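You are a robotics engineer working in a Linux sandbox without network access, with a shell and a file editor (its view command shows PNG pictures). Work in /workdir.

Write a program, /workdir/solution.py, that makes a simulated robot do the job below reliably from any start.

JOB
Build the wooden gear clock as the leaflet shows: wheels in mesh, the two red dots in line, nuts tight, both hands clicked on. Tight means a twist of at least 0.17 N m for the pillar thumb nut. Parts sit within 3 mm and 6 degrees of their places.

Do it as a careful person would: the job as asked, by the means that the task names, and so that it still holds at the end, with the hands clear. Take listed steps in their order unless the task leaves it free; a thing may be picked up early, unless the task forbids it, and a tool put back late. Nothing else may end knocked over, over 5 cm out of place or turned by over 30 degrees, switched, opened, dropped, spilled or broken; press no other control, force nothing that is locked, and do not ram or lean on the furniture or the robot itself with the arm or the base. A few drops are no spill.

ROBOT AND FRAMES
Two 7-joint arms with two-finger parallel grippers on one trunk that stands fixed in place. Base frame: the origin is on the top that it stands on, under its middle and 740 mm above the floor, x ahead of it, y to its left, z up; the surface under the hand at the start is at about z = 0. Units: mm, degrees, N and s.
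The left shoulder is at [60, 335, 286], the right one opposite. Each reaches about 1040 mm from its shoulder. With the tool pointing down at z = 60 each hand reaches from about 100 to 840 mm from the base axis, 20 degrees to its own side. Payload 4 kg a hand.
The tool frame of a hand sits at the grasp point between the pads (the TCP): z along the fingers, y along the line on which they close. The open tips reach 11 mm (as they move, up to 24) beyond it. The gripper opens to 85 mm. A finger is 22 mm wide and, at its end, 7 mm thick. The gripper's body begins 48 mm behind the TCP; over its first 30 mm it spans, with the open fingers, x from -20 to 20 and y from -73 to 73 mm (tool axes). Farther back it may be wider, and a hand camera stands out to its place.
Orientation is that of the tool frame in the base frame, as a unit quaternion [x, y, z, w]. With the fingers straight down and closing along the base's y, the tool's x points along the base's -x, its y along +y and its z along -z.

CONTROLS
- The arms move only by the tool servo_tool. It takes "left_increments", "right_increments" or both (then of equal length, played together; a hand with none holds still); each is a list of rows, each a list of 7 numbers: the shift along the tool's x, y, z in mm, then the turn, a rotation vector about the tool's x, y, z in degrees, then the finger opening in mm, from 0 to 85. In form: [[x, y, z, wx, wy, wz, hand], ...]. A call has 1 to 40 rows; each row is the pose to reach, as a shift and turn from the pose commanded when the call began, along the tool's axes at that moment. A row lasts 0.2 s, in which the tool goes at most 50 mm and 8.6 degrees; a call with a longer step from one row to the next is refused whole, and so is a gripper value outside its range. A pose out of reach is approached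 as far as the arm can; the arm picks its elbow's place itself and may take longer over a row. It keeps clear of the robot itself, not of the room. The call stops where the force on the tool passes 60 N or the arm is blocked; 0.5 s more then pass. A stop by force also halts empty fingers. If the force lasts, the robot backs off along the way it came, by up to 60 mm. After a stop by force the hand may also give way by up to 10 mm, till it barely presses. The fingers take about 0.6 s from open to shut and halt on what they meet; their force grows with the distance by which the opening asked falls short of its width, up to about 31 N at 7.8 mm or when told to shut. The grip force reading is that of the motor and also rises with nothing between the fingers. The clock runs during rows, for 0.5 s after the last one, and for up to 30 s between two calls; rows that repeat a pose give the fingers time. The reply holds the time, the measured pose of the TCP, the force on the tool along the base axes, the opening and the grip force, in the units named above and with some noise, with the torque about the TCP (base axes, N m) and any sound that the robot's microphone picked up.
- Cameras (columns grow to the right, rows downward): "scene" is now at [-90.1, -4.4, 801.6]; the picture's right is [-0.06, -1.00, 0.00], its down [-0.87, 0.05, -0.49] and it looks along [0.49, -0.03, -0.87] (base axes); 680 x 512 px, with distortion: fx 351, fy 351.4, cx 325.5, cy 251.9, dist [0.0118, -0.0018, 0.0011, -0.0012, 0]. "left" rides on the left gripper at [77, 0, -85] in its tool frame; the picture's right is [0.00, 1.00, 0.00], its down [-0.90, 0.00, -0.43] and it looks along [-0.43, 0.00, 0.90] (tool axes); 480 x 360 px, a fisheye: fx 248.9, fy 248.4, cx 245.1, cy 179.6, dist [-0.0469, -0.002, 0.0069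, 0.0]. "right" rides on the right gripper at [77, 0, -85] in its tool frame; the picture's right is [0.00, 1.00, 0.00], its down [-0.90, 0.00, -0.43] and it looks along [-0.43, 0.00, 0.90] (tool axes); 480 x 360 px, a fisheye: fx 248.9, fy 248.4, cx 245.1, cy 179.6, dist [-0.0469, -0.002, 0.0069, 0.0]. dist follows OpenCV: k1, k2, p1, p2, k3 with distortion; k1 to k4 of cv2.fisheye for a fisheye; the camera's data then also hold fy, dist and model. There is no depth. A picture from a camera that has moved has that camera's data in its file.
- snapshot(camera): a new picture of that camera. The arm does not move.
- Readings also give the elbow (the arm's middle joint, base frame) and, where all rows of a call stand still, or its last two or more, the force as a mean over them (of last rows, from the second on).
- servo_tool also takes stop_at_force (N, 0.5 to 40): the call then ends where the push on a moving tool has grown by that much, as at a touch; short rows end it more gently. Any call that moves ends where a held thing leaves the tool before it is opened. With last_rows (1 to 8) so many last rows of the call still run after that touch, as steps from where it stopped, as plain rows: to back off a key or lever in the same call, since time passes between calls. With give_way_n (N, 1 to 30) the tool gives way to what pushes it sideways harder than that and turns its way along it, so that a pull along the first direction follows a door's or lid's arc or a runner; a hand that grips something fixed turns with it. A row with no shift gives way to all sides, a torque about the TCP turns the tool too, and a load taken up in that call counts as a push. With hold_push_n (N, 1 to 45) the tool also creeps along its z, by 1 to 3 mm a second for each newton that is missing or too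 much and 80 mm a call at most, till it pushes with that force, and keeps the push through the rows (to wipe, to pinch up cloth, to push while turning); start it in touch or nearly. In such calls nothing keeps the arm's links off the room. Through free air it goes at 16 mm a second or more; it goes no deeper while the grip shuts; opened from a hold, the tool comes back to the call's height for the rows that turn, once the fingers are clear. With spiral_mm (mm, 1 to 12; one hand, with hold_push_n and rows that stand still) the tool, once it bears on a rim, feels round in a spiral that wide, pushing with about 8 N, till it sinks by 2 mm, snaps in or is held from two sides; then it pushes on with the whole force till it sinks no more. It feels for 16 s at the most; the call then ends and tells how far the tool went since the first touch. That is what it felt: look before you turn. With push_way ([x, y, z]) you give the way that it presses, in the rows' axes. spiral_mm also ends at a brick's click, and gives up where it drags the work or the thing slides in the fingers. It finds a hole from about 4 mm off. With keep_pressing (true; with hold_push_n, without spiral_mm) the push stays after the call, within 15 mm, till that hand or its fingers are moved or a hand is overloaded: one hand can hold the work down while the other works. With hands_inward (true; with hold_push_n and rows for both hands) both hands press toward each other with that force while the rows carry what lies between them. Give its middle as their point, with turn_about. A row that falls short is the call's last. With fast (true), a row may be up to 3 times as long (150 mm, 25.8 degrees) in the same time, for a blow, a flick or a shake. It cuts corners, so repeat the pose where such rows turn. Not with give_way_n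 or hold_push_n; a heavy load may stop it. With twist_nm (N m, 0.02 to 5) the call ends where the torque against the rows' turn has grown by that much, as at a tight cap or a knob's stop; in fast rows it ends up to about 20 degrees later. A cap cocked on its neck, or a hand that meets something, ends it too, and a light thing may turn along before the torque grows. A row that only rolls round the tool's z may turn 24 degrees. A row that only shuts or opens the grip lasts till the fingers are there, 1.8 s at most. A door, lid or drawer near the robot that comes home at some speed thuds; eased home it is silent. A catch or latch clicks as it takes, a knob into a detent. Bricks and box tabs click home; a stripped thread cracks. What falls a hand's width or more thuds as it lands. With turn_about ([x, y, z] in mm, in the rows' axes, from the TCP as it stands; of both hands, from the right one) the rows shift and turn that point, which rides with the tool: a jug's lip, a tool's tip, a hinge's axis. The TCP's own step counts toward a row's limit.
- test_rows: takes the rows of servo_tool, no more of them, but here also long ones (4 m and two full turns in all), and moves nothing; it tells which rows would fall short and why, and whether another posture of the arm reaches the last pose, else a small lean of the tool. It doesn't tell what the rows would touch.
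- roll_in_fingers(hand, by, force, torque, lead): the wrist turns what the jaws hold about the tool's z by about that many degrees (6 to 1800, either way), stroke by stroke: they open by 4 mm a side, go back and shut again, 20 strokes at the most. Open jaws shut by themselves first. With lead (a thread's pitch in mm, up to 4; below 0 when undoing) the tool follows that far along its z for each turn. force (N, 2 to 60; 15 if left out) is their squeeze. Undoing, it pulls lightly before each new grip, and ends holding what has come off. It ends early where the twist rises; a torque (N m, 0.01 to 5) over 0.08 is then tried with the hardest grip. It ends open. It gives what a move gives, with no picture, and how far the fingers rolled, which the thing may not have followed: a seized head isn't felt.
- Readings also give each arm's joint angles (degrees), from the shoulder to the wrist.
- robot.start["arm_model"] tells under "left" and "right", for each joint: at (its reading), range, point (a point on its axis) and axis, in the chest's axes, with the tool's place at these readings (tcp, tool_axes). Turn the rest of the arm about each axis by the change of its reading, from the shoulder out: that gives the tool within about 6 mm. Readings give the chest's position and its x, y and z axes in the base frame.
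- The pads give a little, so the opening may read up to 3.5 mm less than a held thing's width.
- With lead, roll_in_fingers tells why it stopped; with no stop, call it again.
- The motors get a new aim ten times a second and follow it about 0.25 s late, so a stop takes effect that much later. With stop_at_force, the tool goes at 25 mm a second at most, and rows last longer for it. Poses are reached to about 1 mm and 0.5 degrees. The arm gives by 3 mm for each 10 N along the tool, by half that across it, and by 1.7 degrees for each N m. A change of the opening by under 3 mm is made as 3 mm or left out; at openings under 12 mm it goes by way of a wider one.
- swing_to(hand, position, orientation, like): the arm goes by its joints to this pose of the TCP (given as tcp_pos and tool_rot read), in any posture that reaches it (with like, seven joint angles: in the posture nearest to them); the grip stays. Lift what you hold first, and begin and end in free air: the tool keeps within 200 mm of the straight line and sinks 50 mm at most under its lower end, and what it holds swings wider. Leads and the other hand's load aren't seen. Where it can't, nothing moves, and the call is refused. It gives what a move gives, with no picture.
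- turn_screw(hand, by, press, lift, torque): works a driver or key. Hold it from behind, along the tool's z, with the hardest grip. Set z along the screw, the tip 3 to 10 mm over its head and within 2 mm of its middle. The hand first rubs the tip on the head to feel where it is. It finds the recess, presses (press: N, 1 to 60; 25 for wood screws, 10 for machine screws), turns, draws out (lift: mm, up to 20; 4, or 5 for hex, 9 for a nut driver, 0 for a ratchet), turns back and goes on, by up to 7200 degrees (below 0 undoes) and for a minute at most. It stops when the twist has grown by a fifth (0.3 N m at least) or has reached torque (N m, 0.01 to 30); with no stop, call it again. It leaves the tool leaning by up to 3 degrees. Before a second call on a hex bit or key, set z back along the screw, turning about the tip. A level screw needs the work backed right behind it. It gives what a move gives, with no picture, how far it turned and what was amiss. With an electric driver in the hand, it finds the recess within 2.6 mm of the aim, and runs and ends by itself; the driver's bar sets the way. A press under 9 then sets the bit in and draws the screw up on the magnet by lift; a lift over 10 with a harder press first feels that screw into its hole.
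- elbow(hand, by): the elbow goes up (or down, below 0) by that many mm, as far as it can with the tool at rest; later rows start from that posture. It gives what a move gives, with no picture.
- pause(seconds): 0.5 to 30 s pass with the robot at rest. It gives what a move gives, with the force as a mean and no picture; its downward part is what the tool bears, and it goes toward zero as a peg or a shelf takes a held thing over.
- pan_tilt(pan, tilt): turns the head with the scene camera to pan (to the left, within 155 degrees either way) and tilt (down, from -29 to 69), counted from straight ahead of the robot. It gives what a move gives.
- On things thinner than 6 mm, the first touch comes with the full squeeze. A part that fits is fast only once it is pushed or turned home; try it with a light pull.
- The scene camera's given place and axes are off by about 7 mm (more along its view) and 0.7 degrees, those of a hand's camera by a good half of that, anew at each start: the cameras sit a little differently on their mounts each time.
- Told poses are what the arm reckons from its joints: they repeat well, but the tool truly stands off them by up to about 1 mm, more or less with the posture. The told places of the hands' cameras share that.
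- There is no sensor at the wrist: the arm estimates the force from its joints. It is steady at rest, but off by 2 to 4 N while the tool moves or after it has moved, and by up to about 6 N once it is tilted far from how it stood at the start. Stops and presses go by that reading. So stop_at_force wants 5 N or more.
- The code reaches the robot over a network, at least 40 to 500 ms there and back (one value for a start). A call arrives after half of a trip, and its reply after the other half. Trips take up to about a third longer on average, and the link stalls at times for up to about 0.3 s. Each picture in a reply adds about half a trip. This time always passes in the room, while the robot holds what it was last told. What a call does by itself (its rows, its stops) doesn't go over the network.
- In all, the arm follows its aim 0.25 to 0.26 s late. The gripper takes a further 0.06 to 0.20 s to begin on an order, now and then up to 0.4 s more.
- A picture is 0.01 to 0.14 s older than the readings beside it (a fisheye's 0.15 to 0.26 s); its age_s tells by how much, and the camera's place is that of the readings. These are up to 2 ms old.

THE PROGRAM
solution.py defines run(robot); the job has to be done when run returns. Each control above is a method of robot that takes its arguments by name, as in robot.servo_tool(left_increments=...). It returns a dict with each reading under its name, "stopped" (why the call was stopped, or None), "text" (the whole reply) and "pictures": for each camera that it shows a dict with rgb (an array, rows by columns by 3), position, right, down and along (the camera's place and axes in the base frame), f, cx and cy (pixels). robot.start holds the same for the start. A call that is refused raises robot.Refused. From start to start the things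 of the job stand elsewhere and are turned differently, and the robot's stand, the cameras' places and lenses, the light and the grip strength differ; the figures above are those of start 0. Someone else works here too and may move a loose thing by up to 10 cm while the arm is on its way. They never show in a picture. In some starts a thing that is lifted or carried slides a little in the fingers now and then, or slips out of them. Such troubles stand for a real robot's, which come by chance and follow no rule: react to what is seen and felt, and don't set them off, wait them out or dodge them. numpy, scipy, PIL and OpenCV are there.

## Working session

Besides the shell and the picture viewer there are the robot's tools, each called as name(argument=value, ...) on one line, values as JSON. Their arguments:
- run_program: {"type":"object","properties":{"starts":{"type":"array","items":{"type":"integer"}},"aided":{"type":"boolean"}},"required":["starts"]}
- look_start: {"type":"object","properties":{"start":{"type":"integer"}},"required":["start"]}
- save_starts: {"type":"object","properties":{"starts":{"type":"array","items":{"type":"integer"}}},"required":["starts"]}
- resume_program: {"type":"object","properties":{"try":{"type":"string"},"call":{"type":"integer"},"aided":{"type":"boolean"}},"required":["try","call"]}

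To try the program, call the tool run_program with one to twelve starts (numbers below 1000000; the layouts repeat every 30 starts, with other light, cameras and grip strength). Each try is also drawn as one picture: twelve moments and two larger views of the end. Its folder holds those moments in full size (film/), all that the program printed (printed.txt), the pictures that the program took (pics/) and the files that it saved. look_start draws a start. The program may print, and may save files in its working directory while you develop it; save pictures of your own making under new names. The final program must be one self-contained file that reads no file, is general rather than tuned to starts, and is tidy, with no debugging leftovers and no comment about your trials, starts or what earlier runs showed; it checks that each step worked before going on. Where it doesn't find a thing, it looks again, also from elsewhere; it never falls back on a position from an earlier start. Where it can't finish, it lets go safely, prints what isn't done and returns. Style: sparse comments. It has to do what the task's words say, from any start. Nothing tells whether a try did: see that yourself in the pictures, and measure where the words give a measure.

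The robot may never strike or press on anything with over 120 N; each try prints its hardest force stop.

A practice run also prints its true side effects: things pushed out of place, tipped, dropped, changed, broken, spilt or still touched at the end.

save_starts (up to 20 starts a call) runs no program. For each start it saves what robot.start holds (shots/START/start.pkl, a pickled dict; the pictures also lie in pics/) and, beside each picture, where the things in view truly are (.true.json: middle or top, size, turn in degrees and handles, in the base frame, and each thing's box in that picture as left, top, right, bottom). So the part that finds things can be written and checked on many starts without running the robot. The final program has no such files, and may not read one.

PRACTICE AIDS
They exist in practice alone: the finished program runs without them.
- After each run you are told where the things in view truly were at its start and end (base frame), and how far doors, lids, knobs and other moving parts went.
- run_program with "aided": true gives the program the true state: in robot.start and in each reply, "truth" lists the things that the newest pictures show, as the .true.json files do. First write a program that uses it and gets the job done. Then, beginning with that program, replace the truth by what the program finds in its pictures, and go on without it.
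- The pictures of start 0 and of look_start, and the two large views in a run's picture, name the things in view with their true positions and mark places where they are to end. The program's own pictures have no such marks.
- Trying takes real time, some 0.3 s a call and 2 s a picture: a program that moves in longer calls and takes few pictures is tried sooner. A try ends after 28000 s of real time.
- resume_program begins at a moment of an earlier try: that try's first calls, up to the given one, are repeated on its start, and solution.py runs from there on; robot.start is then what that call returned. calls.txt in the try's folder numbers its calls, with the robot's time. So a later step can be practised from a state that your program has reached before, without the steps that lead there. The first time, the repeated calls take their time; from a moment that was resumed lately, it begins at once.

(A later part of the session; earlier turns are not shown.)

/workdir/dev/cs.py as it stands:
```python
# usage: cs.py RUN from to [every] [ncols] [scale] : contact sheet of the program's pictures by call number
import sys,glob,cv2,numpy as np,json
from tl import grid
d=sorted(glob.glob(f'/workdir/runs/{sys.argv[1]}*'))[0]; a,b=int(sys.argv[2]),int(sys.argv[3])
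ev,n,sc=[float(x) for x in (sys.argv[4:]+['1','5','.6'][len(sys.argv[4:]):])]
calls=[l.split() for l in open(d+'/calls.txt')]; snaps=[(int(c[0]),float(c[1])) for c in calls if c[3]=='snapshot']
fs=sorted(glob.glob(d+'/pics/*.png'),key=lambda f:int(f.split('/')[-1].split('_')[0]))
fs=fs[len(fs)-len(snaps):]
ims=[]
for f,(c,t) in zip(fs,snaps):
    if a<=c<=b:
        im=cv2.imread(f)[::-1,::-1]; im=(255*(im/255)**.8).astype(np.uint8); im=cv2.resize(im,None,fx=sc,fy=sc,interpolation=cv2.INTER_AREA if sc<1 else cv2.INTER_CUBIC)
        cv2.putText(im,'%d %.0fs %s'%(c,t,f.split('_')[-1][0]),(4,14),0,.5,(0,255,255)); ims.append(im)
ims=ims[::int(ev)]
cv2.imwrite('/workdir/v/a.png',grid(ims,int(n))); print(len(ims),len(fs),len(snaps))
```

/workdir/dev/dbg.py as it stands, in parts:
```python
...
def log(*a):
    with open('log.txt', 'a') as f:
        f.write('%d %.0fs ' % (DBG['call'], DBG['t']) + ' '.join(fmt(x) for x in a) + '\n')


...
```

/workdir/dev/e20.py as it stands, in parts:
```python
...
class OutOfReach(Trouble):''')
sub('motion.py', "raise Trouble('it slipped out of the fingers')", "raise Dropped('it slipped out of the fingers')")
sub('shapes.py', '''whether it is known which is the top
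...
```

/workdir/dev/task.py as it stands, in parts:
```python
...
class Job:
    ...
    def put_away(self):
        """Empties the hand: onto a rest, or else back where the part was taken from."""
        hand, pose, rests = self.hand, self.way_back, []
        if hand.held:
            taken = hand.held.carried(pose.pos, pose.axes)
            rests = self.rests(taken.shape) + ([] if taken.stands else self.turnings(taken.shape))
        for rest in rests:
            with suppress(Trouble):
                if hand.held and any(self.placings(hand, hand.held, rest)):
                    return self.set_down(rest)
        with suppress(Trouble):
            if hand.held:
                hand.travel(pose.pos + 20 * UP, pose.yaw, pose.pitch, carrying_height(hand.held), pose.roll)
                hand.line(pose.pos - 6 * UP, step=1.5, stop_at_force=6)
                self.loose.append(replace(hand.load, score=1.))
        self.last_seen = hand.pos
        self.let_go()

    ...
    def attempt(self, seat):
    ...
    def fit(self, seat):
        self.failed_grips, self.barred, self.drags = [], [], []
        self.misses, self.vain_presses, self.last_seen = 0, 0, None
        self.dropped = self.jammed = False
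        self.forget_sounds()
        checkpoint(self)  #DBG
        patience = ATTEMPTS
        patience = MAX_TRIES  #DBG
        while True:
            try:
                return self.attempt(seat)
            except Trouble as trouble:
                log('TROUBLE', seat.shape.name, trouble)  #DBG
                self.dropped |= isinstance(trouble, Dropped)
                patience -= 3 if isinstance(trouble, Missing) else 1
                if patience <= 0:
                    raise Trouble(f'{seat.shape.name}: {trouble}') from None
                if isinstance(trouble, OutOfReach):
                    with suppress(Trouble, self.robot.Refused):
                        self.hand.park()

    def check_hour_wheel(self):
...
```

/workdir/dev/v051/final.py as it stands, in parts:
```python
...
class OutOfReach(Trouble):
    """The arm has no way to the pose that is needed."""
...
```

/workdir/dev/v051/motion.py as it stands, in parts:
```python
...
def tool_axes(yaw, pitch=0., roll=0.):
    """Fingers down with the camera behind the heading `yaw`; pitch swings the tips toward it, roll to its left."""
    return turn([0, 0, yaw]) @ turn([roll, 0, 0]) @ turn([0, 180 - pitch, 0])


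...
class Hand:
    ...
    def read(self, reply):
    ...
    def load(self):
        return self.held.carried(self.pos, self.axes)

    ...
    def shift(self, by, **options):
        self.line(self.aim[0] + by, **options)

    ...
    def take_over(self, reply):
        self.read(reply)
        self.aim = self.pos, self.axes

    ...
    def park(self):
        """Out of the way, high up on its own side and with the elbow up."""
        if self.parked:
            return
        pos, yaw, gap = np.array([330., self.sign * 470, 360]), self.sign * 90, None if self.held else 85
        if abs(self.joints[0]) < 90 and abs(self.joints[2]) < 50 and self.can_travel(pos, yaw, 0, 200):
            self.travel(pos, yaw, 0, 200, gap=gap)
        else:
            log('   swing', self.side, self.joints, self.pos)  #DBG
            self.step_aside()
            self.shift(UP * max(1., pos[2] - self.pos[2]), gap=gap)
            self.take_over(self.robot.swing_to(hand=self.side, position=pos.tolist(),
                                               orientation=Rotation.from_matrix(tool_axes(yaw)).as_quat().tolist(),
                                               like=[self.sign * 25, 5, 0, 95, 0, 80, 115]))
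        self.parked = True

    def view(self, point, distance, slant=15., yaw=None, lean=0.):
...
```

View /workdir/v/a.png

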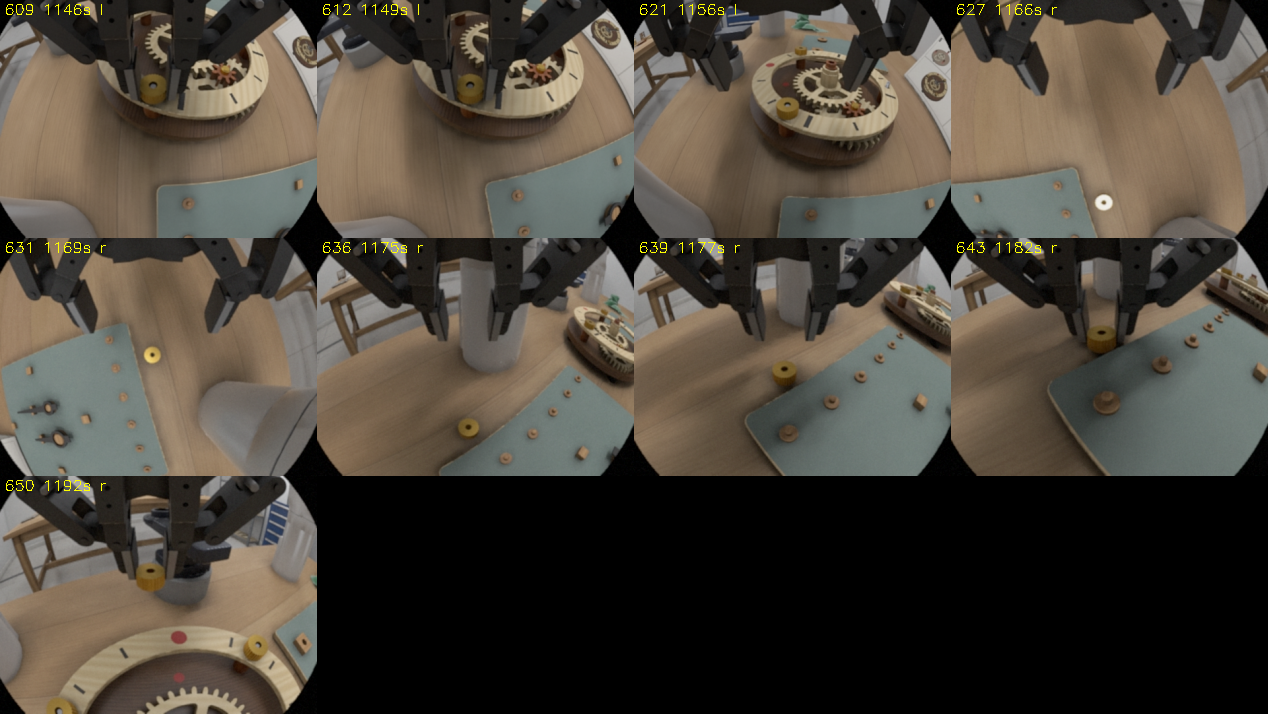

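```bash
cd /workdir/dev; python3 - <<'EOF'
p='motion.py'; s=open(p).read()
a='''            self.take_over(self.robot.swing_to(hand=self.side, position=pos.tolist(),
                                               orientation=Rotation.from_matrix(tool_axes(yaw)).as_quat().tolist(),
                                               like=[self.sign * 25, 5, 0, 95, 0, 80, 115]))
        self.parked = True
'''
b='''            self.swing(pos, yaw)
        self.parked = True

    def swing(self, pos, yaw):
        """Goes by the joints into the elbow-up posture; where no way is found, it sets out anew from a little nearer."""
        orientation = Rotation.from_matrix(tool_axes(yaw)).as_quat().tolist()
        for _ in range(5):
            with suppress(self.robot.Refused):
                return self.take_over(self.robot.swing_to(hand=self.side, position=pos.tolist(), orientation=orientation,
                                                          like=[self.sign * 25, 5, 0, 95, 0, 80, 115]))
            self.shift((pos - self.pos) / 8)
        raise OutOfReach(f'the {self.side} arm finds no way to its own side')
'''
assert s.count(a)==1; open(p,'w').write(s.replace(a,b))
p='task.py'; s=open(p).read()
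a='''                return self.attempt(seat)
            except Trouble as trouble:
'''
b='''                return self.attempt(seat)
            except (Trouble, self.robot.Refused) as trouble:
'''
assert s.count(a)==1; s=s.replace(a,b)
a='''                    with suppress(Trouble, self.robot.Refused):
                        self.hand.park()
'''
b='''                    with suppress(Trouble):
                        self.hand.park()
'''
assert s.count(a)==1; s=s.replace(a,b)
open(p,'w').write(s)
EOF
python3 mk.py final; python3 lint.py | tail -n 12; diff v051/final.py ../solution.py
cd /workdir; python3 - <<'EOF'
import pickle,glob,numpy as np,importlib.util
spec=importlib.util.spec_from_file_location('s','solution.py'); m=importlib.util.module_from_spec(spec)
import sys; sys.modules['s']=m; spec.loader.exec_module(m)
start=pickle.load(open(sorted(glob.glob('shots/*/start.pkl'))[0],'rb'))
class R:
    class Refused(Exception): pass
    def __init__(s,n): s.start=dict(start); s.start.setdefault('stopped',None); s.start.setdefault('text',''); s.n=n; s.log=[]
    def servo_tool(s,**k): s.log.append('servo'); return s.start
    def test_rows(s,**k): s.log.append('test'); return dict(text='fall short')
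    def swing_to(s,**k):
        s.log.append('swing'); s.n-=1
        if s.n>=0: raise s.Refused('no way')
        return s.start
for n in (0,2,9):
    r=R(n); h=m.Hand(r,'right'); h.joints=[95,0,60,90,0,80,100]
    try: h.park(); print(n,h.parked,r.log)
    except m.Trouble as t: print(n,'Trouble:',t,h.parked,r.log)
EOF
mkdir -p dev/v052; cp solution.py dev/v052/final.py
```

```text
1982 lines
unused param part in others
unused local others in take_stock
unused local radius in rests
unused local z in rests
unused local period in rests
unused local ways in rests_for_toppling
unused local poses in rests_for_toppling
unused def run
unused def __post_init__
unused name run
unknown attrs set()
max line 131
956,958c956
<             self.take_over(self.robot.swing_to(hand=self.side, position=pos.tolist(),
<                                                orientation=Rotation.from_matrix(tool_axes(yaw)).as_quat().tolist(),
<                                                like=[self.sign * 25, 5, 0, 95, 0, 80, 115]))
---
>             self.swing(pos, yaw)
960a959,968
>     def swing(self, pos, yaw):
>         """Goes by the joints into the elbow-up posture; where no way is found, it sets out anew from a little nearer."""
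>         orientation = Rotation.from_matrix(tool_axes(yaw)).as_quat().tolist()
>         for _ in range(5):
>             with suppress(self.robot.Refused):
>                 return self.take_over(self.robot.swing_to(hand=self.side, position=pos.tolist(), orientation=orientation,
>                                                           like=[self.sign * 25, 5, 0, 95, 0, 80, 115]))
>             self.shift((pos - self.pos) / 8)
>         raise OutOfReach(f'the {self.side} arm finds no way to its own side')
> 
1929c1937
<             except Trouble as trouble:
---
>             except (Trouble, self.robot.Refused) as trouble:
1935c1943
<                     with suppress(Trouble, self.robot.Refused):
---
>                     with suppress(Trouble):
0 True ['servo', 'swing']
2 True ['servo', 'swing', 'servo', 'swing', 'servo', 'swing']
9 Trouble: the right arm finds no way to its own side False ['servo', 'swing', 'servo', 'swing', 'servo', 'swing', 'servo', 'swing', 'servo', 'swing', 'servo']
```

run_program(starts=[240,241,242,243,244,245])

```text
start 240: the program ran to its end; ended at 1827 s after 956 calls; force stops 0; side effects: none; picture: runs/052_start240/film.png
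truly, at the start (base frame, mm): walnut back plate middle [304.0, 41.0, 35.0], turned -94.0 degrees; brass arbor pin middle [290.0, 259.0, 30.0], turned 39.0 degrees; cannon pinion middle [392.0, 240.0, 44.0], turned -91.0 degrees; minute wheel middle [282.0, 352.0, 30.0], turned -91.0 degrees; hour wheel middle [404.0, 349.0, 38.0], turned -91.0 degrees; chapter ring middle [403.0, -225.0, 23.0], turned -90.0 degrees; ring pillar middle [221.0, -156.0, 24.0], turned 38.0 degrees; ring pillar middle [248.0, -205.0, 27.0], turned -90.0 degrees; ring pillar middle [248.0, -285.0, 27.0], turned -90.0 degrees; pillar thumb nut middle [265.0, -170.0, 18.0], turned 178.0 degrees; pillar thumb nut middle [248.0, -245.0, 21.0], turned -90.0 degrees; pillar thumb nut middle [237.0, -373.0, 6.0], turned 92.0 degrees; short black pointer middle [388.0, -199.0, 23.0], turned -90.0 degrees; long black pointer middle [404.0, -251.0, 23.0], turned -90.0 degrees; gear clock leaflet middle [593.0, 129.0, 133.0], turned -88.0 degrees; chapter ring board middle [363.0, -225.0, 12.0], turned -90.0 degrees
truly, at the end (base frame, mm): walnut back plate middle [299.0, 51.0, 35.0], turned -116.0 degrees; brass arbor pin middle [279.0, 108.0, 41.0], turned 17.0 degrees; cannon pinion middle [299.0, 51.0, 59.0], turned -104.0 degrees; minute wheel middle [279.0, 108.0, 43.0], turned -104.0 degrees; hour wheel middle [300.0, 51.0, 60.0], turned -108.0 degrees; chapter ring middle [300.0, 51.0, 58.0], turned -116.0 degrees; ring pillar middle [208.0, 68.0, 43.0], turned 16.0 degrees; ring pillar middle [329.0, -36.0, 43.0], turned -111.0 degrees; pillar thumb nut middle [329.0, -37.0, 66.0], turned 143.0 degrees; pillar thumb nut middle [359.0, 121.0, 66.0], turned -104.0 degrees; pillar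 thumb nut middle [208.0, 68.0, 66.0], turned 71.0 degrees; short black pointer middle [315.0, 59.0, 74.0], turned -63.0 degrees; long black pointer middle [301.0, 18.0, 82.0], turned -176.0 degrees; wheel rack middle [343.0, 305.0, 13.0], turned -91.0 degrees; green cloth middle [232.0, 679.0, 17.0], its own corners [[191.0, 794.0, 1.0], [220.0, 702.0, 1.0], [348.0, 583.0, 1.0], [168.0, 642.0, 1.0]], 25% lying open; chapter ring board middle [363.0, -225.0, 12.0], turned -90.0 degrees
The clock is built.

start 241: the program ran to its end; ended at 1808 s after 872 calls; force stops 0; side effects: none; picture: runs/052_start241/film.png
truly, at the start (base frame, mm): walnut back plate middle [319.0, -16.0, 35.0], turned -95.0 degrees; brass arbor pin middle [245.0, 248.0, 30.0], turned -62.0 degrees; cannon pinion middle [389.0, 191.0, 44.0], turned -98.0 degrees; minute wheel middle [294.0, 317.0, 30.0], turned -98.0 degrees; hour wheel middle [415.0, 299.0, 38.0], turned -98.0 degrees; chapter ring middle [403.0, -275.0, 23.0], turned -90.0 degrees; ring pillar middle [248.0, -175.0, 27.0], turned -90.0 degrees; ring pillar middle [248.0, -255.0, 27.0], turned -90.0 degrees; ring pillar middle [248.0, -335.0, 27.0], turned -90.0 degrees; pillar thumb nut middle [248.0, -215.0, 21.0], turned -90.0 degrees; pillar thumb nut middle [248.0, -295.0, 21.0], turned -90.0 degrees; pillar thumb nut middle [221.0, -409.0, 10.0], turned 176.0 degrees; short black pointer middle [388.0, -249.0, 23.0], turned -90.0 degrees; long black pointer middle [404.0, -301.0, 23.0], turned -90.0 degrees; gear clock leaflet middle [626.0, 5.0, 133.0], turned -88.0 degrees; chapter ring board middle [363.0, -275.0, 12.0], turned -90.0 degrees
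truly, at the end (base frame, mm): walnut back plate middle [317.0, -13.0, 35.0], turned -99.0 degrees; brass arbor pin middle [282.0, 36.0, 41.0], turned -66.0 degrees; cannon pinion middle [318.0, -13.0, 59.0], turned -86.0 degrees; minute wheel middle [282.0, 35.0, 43.0], turned -99.0 degrees; hour wheel middle [318.0, -12.0, 60.0], turned -100.0 degrees; chapter ring middle [318.0, -13.0, 58.0], turned -99.0 degrees; ring pillar middle [356.0, 71.0, 43.0], turned -85.0 degrees; ring pillar middle [371.0, -88.0, 43.0], turned -95.0 degrees; pillar thumb nut middle [371.0, -88.0, 66.0], turned -104.0 degrees; pillar thumb nut middle [356.0, 71.0, 66.0], turned -73.0 degrees; pillar thumb nut middle [225.0, -22.0, 66.0], turned 63.0 degrees; short black pointer middle [330.0, 0.0, 74.0], turned -46.0 degrees; long black pointer middle [328.0, -44.0, 82.0], turned -161.0 degrees; green cloth middle [232.0, 629.0, 17.0], its own corners [[191.0, 744.0, 1.0], [220.0, 652.0, 1.0], [348.0, 533.0, 1.0], [167.0, 592.0, 1.0]], 25% lying open; chapter ring board middle [363.0, -275.0, 12.0], turned -90.0 degrees; wheel rack middle [349.0, 263.0, 13.0], turned -98.0 degrees
The clock is built.

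start 242: the program ran to its end; ended at 1823 s after 829 calls; force stops 0; side effects: none; picture: runs/052_start242/film.png
truly, at the start (base frame, mm): walnut back plate middle [272.0, 102.0, 35.0], turned -86.0 degrees; brass arbor pin middle [307.0, 302.0, 30.0], turned -171.0 degrees; cannon pinion middle [349.0, 306.0, 44.0], turned -83.0 degrees; minute wheel middle [225.0, 401.0, 30.0], turned -83.0 degrees; hour wheel middle [346.0, 416.0, 38.0], turned -83.0 degrees; chapter ring middle [339.0, -165.0, 23.0], turned -87.0 degrees; ring pillar middle [179.0, -74.0, 27.0], turned -87.0 degrees; ring pillar middle [183.0, -154.0, 27.0], turned -87.0 degrees; ring pillar middle [188.0, -234.0, 27.0], turned -87.0 degrees; pillar thumb nut middle [181.0, -114.0, 21.0], turned -87.0 degrees; pillar thumb nut middle [186.0, -194.0, 21.0], turned -87.0 degrees; pillar thumb nut middle [227.0, -345.0, 6.0], turned -80.0 degrees; short black pointer middle [323.0, -140.0, 23.0], turned -87.0 degrees; long black pointer middle [342.0, -191.0, 23.0], turned -87.0 degrees; chapter ring board middle [299.0, -168.0, 12.0], turned -87.0 degrees; gear clock leaflet middle [567.0, 94.0, 133.0], turned -90.0 degrees
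truly, at the end (base frame, mm): walnut back plate middle [258.0, 89.0, 35.0], turned -109.0 degrees; brass arbor pin middle [232.0, 142.0, 41.0], turned 137.0 degrees; cannon pinion middle [258.0, 89.0, 59.0], turned -117.0 degrees; minute wheel middle [232.0, 142.0, 43.0], turned -113.0 degrees; hour wheel middle [259.0, 89.0, 60.0], turned -120.0 degrees; chapter ring middle [258.0, 89.0, 58.0], turned -110.0 degrees; ring pillar middle [298.0, 5.0, 43.0], turned -108.0 degrees; ring pillar middle [166.0, 96.0, 43.0], turned -84.0 degrees; pillar thumb nut middle [310.0, 165.0, 66.0], turned -120.0 degrees; pillar thumb nut middle [166.0, 96.0, 66.0], turned -107.0 degrees; pillar thumb nut middle [298.0, 5.0, 66.0], turned -68.0 degrees; short black pointer middle [273.0, 99.0, 74.0], turned -56.0 degrees; long black pointer middle [263.0, 56.0, 82.0], turned -172.0 degrees; wheel rack middle [292.0, 364.0, 13.0], turned -83.0 degrees
The clock is built.

start 243: the program ran to its end; ended at 1802 s after 831 calls; force stops 0; side effects: none; picture: runs/052_start243/film.png
truly, at the start (base frame, mm): walnut back plate middle [303.0, -15.0, 35.0], turned -89.0 degrees; brass arbor pin middle [362.0, 169.0, 30.0], turned -173.0 degrees; cannon pinion middle [402.0, 168.0, 44.0], turned -90.0 degrees; minute wheel middle [291.0, 279.0, 30.0], turned -90.0 degrees; hour wheel middle [413.0, 278.0, 38.0], turned -90.0 degrees; chapter ring middle [403.0, -275.0, 23.0], turned -90.0 degrees; ring pillar middle [248.0, -175.0, 27.0], turned -90.0 degrees; ring pillar middle [229.0, -253.0, 24.0], turned 38.0 degrees; ring pillar middle [233.0, -335.0, 25.0], turned 1.0 degrees; pillar thumb nut middle [248.0, -215.0, 21.0], turned -90.0 degrees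; pillar thumb nut middle [272.0, -298.0, 18.0], turned -14.0 degrees; pillar thumb nut middle [240.0, -429.0, 6.0], turned -166.0 degrees; short black pointer middle [388.0, -249.0, 23.0], turned -90.0 degrees; long black pointer middle [404.0, -301.0, 23.0], turned -90.0 degrees; chapter ring board middle [363.0, -275.0, 12.0], turned -90.0 degrees; gear clock leaflet middle [623.0, -27.0, 133.0], turned -90.0 degrees
truly, at the end (base frame, mm): walnut back plate middle [301.0, -15.0, 35.0], turned -91.0 degrees; brass arbor pin middle [260.0, 29.0, 41.0], turned -174.0 degrees; cannon pinion middle [301.0, -14.0, 59.0], turned -95.0 degrees; minute wheel middle [260.0, 29.0, 43.0], turned -98.0 degrees; hour wheel middle [301.0, -14.0, 60.0], turned -91.0 degrees; chapter ring middle [301.0, -15.0, 58.0], turned -91.0 degrees; ring pillar middle [327.0, 74.0, 43.0], turned -86.0 degrees; ring pillar middle [212.0, -37.0, 43.0], turned 36.0 degrees; ring pillar middle [365.0, -81.0, 43.0], turned 20.0 degrees; pillar thumb nut middle [365.0, -81.0, 66.0], turned -97.0 degrees; pillar thumb nut middle [212.0, -37.0, 66.0], turned -12.0 degrees; pillar thumb nut middle [327.0, 74.0, 66.0], turned -163.0 degrees; short black pointer middle [311.0, 0.0, 74.0], turned -36.0 degrees; long black pointer middle [317.0, -44.0, 82.0], turned -153.0 degrees; green cloth middle [232.0, 629.0, 17.0], its own corners [[191.0, 744.0, 1.0], [220.0, 652.0, 1.0], [348.0, 533.0, 1.0], [167.0, 592.0, 1.0]], 25% lying open; chapter ring board middle [363.0, -275.0, 12.0], turned -90.0 degrees
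The clock is built.

start 244: the program ran to its end; ended at 1889 s after 1049 calls; force stops 0; side effects: none; picture: runs/052_start244/film.png
truly, at the start (base frame, mm): walnut back plate middle [269.0, -46.0, 35.0], turned -96.0 degrees; brass arbor pin middle [269.0, 116.0, 19.0], turned -56.0 degrees; cannon pinion middle [344.0, 141.0, 44.0], turned -90.0 degrees; minute wheel middle [232.0, 250.0, 30.0], turned -90.0 degrees; hour wheel middle [354.0, 251.0, 38.0], turned -90.0 degrees; chapter ring middle [336.0, -323.0, 23.0], turned -90.0 degrees; ring pillar middle [180.0, -224.0, 27.0], turned -90.0 degrees; ring pillar middle [181.0, -304.0, 27.0], turned -90.0 degrees; ring pillar middle [181.0, -384.0, 27.0], turned -90.0 degrees; pillar thumb nut middle [181.0, -264.0, 21.0], turned -90.0 degrees; pillar thumb nut middle [181.0, -344.0, 21.0], turned -90.0 degrees; pillar thumb nut middle [179.0, -482.0, 6.0], turned -108.0 degrees; short black pointer middle [321.0, -297.0, 23.0], turned -90.0 degrees; long black pointer middle [337.0, -349.0, 23.0], turned -90.0 degrees; gear clock leaflet middle [568.0, -62.0, 133.0], turned -92.0 degrees; chapter ring board middle [296.0, -323.0, 12.0], turned -90.0 degrees
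truly, at the end (base frame, mm): walnut back plate middle [272.0, -37.0, 35.0], turned -129.0 degrees; brass arbor pin middle [265.0, 23.0, 41.0], turned 157.0 degrees; cannon pinion middle [272.0, -37.0, 59.0], turned -123.0 degrees; minute wheel middle [265.0, 23.0, 43.0], turned -138.0 degrees; hour wheel middle [272.0, -37.0, 60.0], turned -126.0 degrees; chapter ring middle [272.0, -37.0, 58.0], turned -129.0 degrees; ring pillar middle [283.0, -129.0, 43.0], turned -129.0 degrees; ring pillar middle [187.0, 0.0, 43.0], turned -122.0 degrees; ring pillar middle [347.0, 18.0, 43.0], turned -123.0 degrees; pillar thumb nut middle [346.0, 18.0, 66.0], turned -124.0 degrees; pillar thumb nut middle [282.0, -129.0, 66.0], turned -129.0 degrees; pillar thumb nut middle [187.0, 0.0, 66.0], turned -133.0 degrees; short black pointer middle [289.0, -32.0, 74.0], turned -72.0 degrees; long black pointer middle [267.0, -70.0, 82.0], turned 172.0 degrees; chapter ring board middle [296.0, -323.0, 12.0], turned -90.0 degrees; green cloth middle [182.0, 579.0, 17.0], its own corners [[141.0, 694.0, 1.0], [170.0, 602.0, 1.0], [298.0, 483.0, 1.0], [118.0, 542.0, 1.0]], 25% lying open
The clock is built.

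start 245: the program ran to its end; ended at 1560 s after 817 calls; force stops 0; side effects: none; picture: runs/052_start245/film.png
truly, at the start (base frame, mm): walnut back plate middle [315.0, -58.0, 35.0], turned -1.0 degrees; brass arbor pin middle [345.0, 144.0, 30.0], turned 123.0 degrees; cannon pinion middle [390.0, 131.0, 44.0], turned -91.0 degrees; minute wheel middle [280.0, 243.0, 30.0], turned -91.0 degrees; hour wheel middle [402.0, 241.0, 38.0], turned -91.0 degrees; chapter ring middle [403.0, -325.0, 23.0], turned -90.0 degrees; ring pillar middle [248.0, -225.0, 27.0], turned -90.0 degrees; ring pillar middle [219.0, -391.0, 24.0], turned 166.0 degrees; ring pillar middle [266.0, -379.0, 24.0], turned -75.0 degrees; pillar thumb nut middle [248.0, -265.0, 21.0], turned -90.0 degrees; pillar thumb nut middle [248.0, -345.0, 21.0], turned -90.0 degrees; pillar thumb nut middle [204.0, -499.0, 6.0], turned -68.0 degrees; short black pointer middle [388.0, -299.0, 23.0], turned -90.0 degrees; long black pointer middle [404.0, -351.0, 23.0], turned -90.0 degrees; gear clock leaflet middle [600.0, 41.0, 133.0], turned -86.0 degrees; chapter ring board middle [363.0, -325.0, 12.0], turned -90.0 degrees
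truly, at the end (base frame, mm): walnut back plate middle [317.0, -58.0, 35.0], turned -4.0 degrees; brass arbor pin middle [272.0, -98.0, 41.0], turned 122.0 degrees; cannon pinion middle [317.0, -58.0, 59.0], turned -89.0 degrees; minute wheel middle [272.0, -97.0, 43.0], turned -91.0 degrees; hour wheel middle [317.0, -58.0, 60.0], turned -95.0 degrees; chapter ring middle [316.0, -58.0, 58.0], turned -4.0 degrees; ring pillar middle [229.0, -29.0, 43.0], turned -47.0 degrees; ring pillar middle [335.0, -149.0, 43.0], turned -137.0 degrees; pillar thumb nut middle [230.0, -28.0, 66.0], turned -99.0 degrees; pillar thumb nut middle [387.0, 2.0, 66.0], turned -99.0 degrees; pillar thumb nut middle [335.0, -149.0, 66.0], turned -80.0 degrees; short black pointer middle [304.0, -46.0, 74.0], turned 49.0 degrees; long black pointer middle [347.0, -44.0, 82.0], turned -64.0 degrees; green cloth middle [232.0, 579.0, 17.0], its own corners [[191.0, 694.0, 1.0], [220.0, 602.0, 1.0], [348.0, 483.0, 1.0], [167.0, 542.0, 1.0]], 25% lying open; chapter ring board middle [363.0, -325.0, 12.0], turned -90.0 degrees; wheel rack middle [341.0, 197.0, 13.0], turned -91.0 degrees
The clock is built.
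```

```bash
cd /workdir; cmp solution.py runs/052_start245/solution.py && echo "final file = file that ran"
python3 - <<'EOF'
import numpy as np
# start: plate turn at start, plate (x,y,turn) at end, ring, cannon, hour, pin, minute, nuts, short, long
T={236:(-93,(321,0,-96),(322,1,-96),(321,1),(322,1),(284,47),(284,47),[(379,-72),(229,-13),(355,86)],-44,-157),
237:(-90,(315,-60,-111),(316,-60,-111),(315,-60),(315,-60),(291,-5),(291,-5),[(370,15),(352,-145),(223,-50)],-57,-169),
238:(-90,(328,-94,-94),(328,-95,-94),(328,-94),(328,-94),(289,-49),(288,-49),[(358,-7),(388,-164),(237,-112)],-41,-154),
239:(-80,(311,1,-92),(312,1,-92),(311,1),(311,1),(270,44),(269,44),[(375,-67),(337,89),(221,-21)],-37,-151),
240:(-94,(299,51,-116),(300,51,-116),(299,51),(300,51),(279,108),(279,108),[(329,-37),(359,121),(208,68)],-63,-176),
241:(-95,(317,-13,-99),(318,-13,-99),(318,-13),(318,-12),(282,36),(282,35),[(371,-88),(356,71),(225,-22)],-46,-161),
242:(-86,(258,89,-109),(258,89,-110),(258,89),(259,89),(232,142),(232,142),[(310,165),(166,96),(298,5)],-56,-172),
243:(-89,(301,-15,-91),(301,-15,-91),(301,-14),(301,-14),(260,29),(260,29),[(365,-81),(212,-37),(327,74)],-36,-153),
244:(-96,(272,-37,-129),(272,-37,-129),(272,-37),(272,-37),(265,23),(265,23),[(346,18),(282,-129),(187,0)],-72,172),
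245:(-1,(317,-58,-4),(316,-58,-4),(317,-58),(317,-58),(272,-98),(272,-97),[(230,-28),(387,2),(335,-149)],49,-64)}
w=lambda a:(a+180)%360-180
for s,(t0,p,r,c,h,pin,m,nuts,sh,lo) in T.items():
    d=lambda a,b=p:np.hypot(a[0]-b[0],a[1]-b[1]); b=lambda a:w(np.degrees(np.arctan2(a[1]-p[1],a[0]-p[0]))-p[2])
    print(s,'plate turned',w(p[2]-t0),'| ring',w(r[2]-p[2]),'centre off %.1f'%max(d(r),d(c),d(h)),'| wheel-pin %.1f'%d(m,pin),'| nuts',sorted((round(b(n)),round(d(n))) for n in nuts),'| hands off',w(sh-p[2]-55),w(lo-p[2]+60))
EOF
for s in 051_start236 051_start237 051_start238 051_start239 052_start240 052_start241 052_start242 052_start243 052_start244 052_start245; do echo $s $(cat runs/$s/printed.txt) rolls $(grep -c roll_in runs/$s/calls.txt) snaps $(grep -c snapshot runs/$s/calls.txt); done; grep -c -E "DBG|truth|open\(" solution.py
```

```text
final file = file that ran
236 plate turned -3 | ring 0 centre off 1.4 | wheel-pin 0.0 | nuts [(-76, 93), (45, 92), (164, 92)] | hands off -3 -1
237 plate turned -21 | ring 0 centre off 1.0 | wheel-pin 0.0 | nuts [(-75, 93), (45, 93), (165, 93)] | hands off -1 2
238 plate turned -4 | ring 0 centre off 1.0 | wheel-pin 1.0 | nuts [(-75, 93), (45, 92), (165, 92)] | hands off -2 0
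239 plate turned -12 | ring 0 centre off 1.0 | wheel-pin 1.0 | nuts [(-74, 93), (45, 93), (166, 92)] | hands off 0 1
240 plate turned -22 | ring 0 centre off 1.0 | wheel-pin 0.0 | nuts [(-75, 93), (45, 93), (165, 92)] | hands off -2 0
241 plate turned -4 | ring 0 centre off 1.4 | wheel-pin 1.0 | nuts [(-75, 92), (45, 92), (164, 93)] | hands off -2 -2
242 plate turned -23 | ring -1 centre off 1.0 | wheel-pin 0.0 | nuts [(-75, 92), (44, 93), (165, 92)] | hands off -2 -3
243 plate turned -2 | ring 0 centre off 1.0 | wheel-pin 0.0 | nuts [(-75, 92), (45, 92), (165, 93)] | hands off 0 -2
244 plate turned -33 | ring 0 centre off 0.0 | wheel-pin 0.0 | nuts [(-75, 93), (45, 93), (166, 92)] | hands off 2 1
245 plate turned -3 | ring 0 centre off 1.0 | wheel-pin 1.0 | nuts [(-75, 93), (45, 92), (165, 92)] | hands off -2 0
051_start236 The clock is built. rolls 12 snaps 171
051_start237 The clock is built. rolls 12 snaps 180
051_start238 The clock is built. rolls 12 snaps 172
051_start239 The clock is built. rolls 12 snaps 179
052_start240 The clock is built. rolls 12 snaps 198
052_start241 The clock is built. rolls 12 snaps 183
052_start242 The clock is built. rolls 12 snaps 172
052_start243 The clock is built. rolls 12 snaps 174
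052_start244 The clock is built. rolls 12 snaps 203
052_start245 The clock is built. rolls 12 snaps 169
0
```

View /workdir/runs/052_start244/film.png

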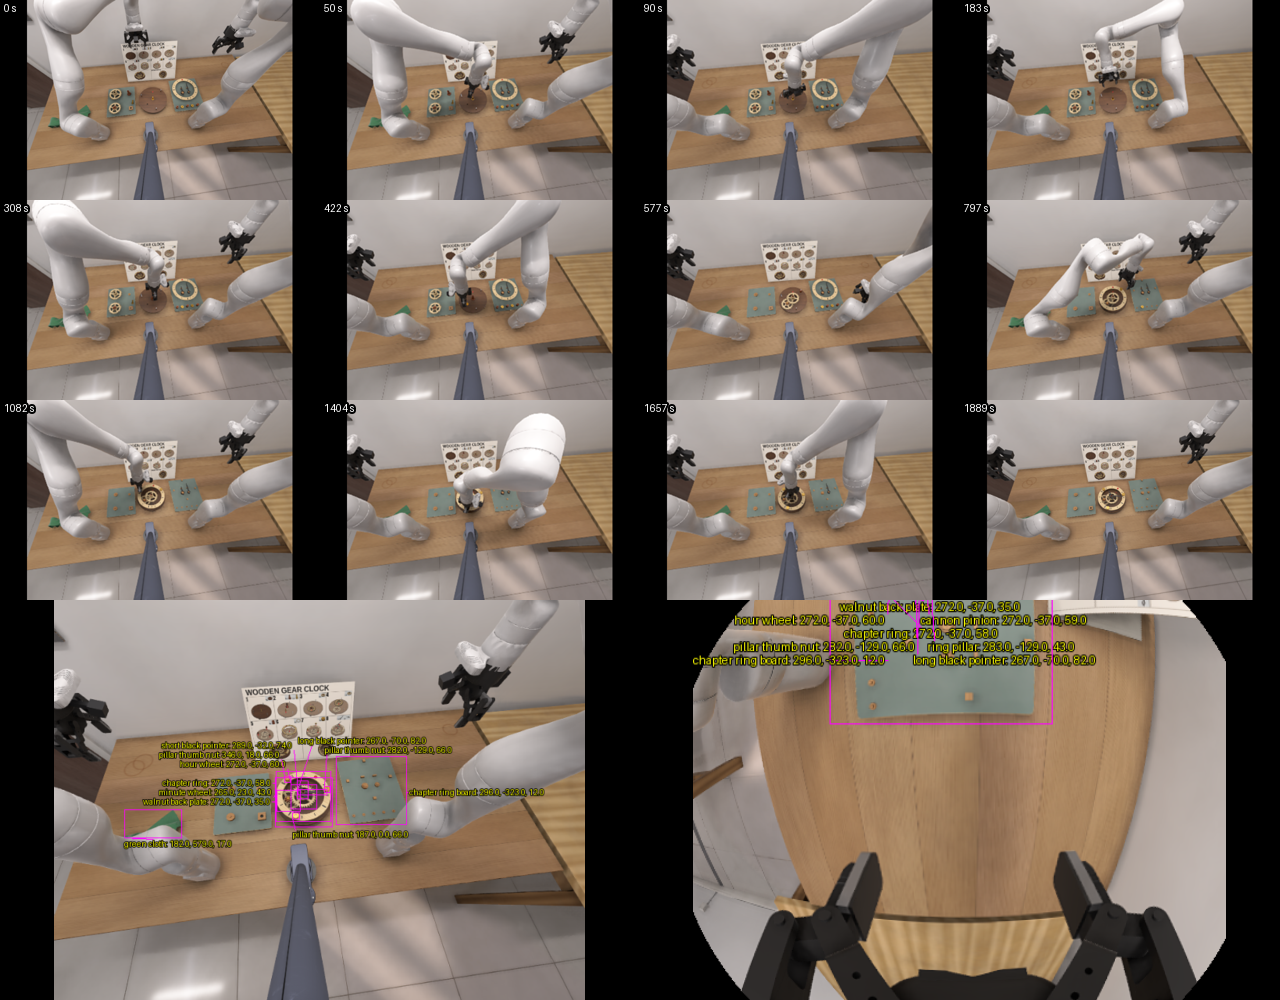

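```bash
cd /workdir/dev; python3 cs.py 052_start244 88 1049 1 14 0.27; cp ../v/a.png ../v/s244.png; python3 cs.py 052_start240 88 956 1 14 0.27; cp ../v/a.png ../v/s240.png
python3 - <<'EOF'
import json,glob,numpy as np
# low camera positions away from the clock = grips; list them per run to spot repeated picks
for r in '051_start236 051_start237 051_start238 051_start239 052_start240 052_start241 052_start242 052_start243 052_start244 052_start245'.split():
    d='/workdir/runs/'+r
    calls=[l.split() for l in open(d+'/calls.txt')]; snaps=[(int(c[0]),float(c[1])) for c in calls if c[3]=='snapshot']
    fs=sorted(glob.glob(d+'/pics/*.json'),key=lambda f:int(f.split('/')[-1].split('_')[0])); fs=fs[len(fs)-len(snaps):]
    P=[]
    for f in fs:
        j=json.load(open(f)); p,rt,dn,al=[np.array(j[k]) for k in('position','right','down','along')]
        x=-.9*dn-.43*al; z=-.43*dn+.9*al
        P.append((p-77*x+85*z,z))
    out=[]
    for i in range(1,len(P)):
        dv=P[i][0]-P[i-1][0]
        if 27<np.linalg.norm(dv)<42 and dv@P[i][1]>26 and P[i][1]@P[i-1][1]>.999: out.append('%d:(%d,%d,%d)'%(snaps[i][0],*P[i][0]))
    print(r,len(out),' '.join(out))
EOF
```

```text
185 203 203
180 198 198
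051_start236 0 
051_start237 0 
051_start238 0 
051_start239 0 
052_start240 0 
052_start241 0 
052_start242 0 
052_start243 0 
052_start244 0 
052_start245 0 
```

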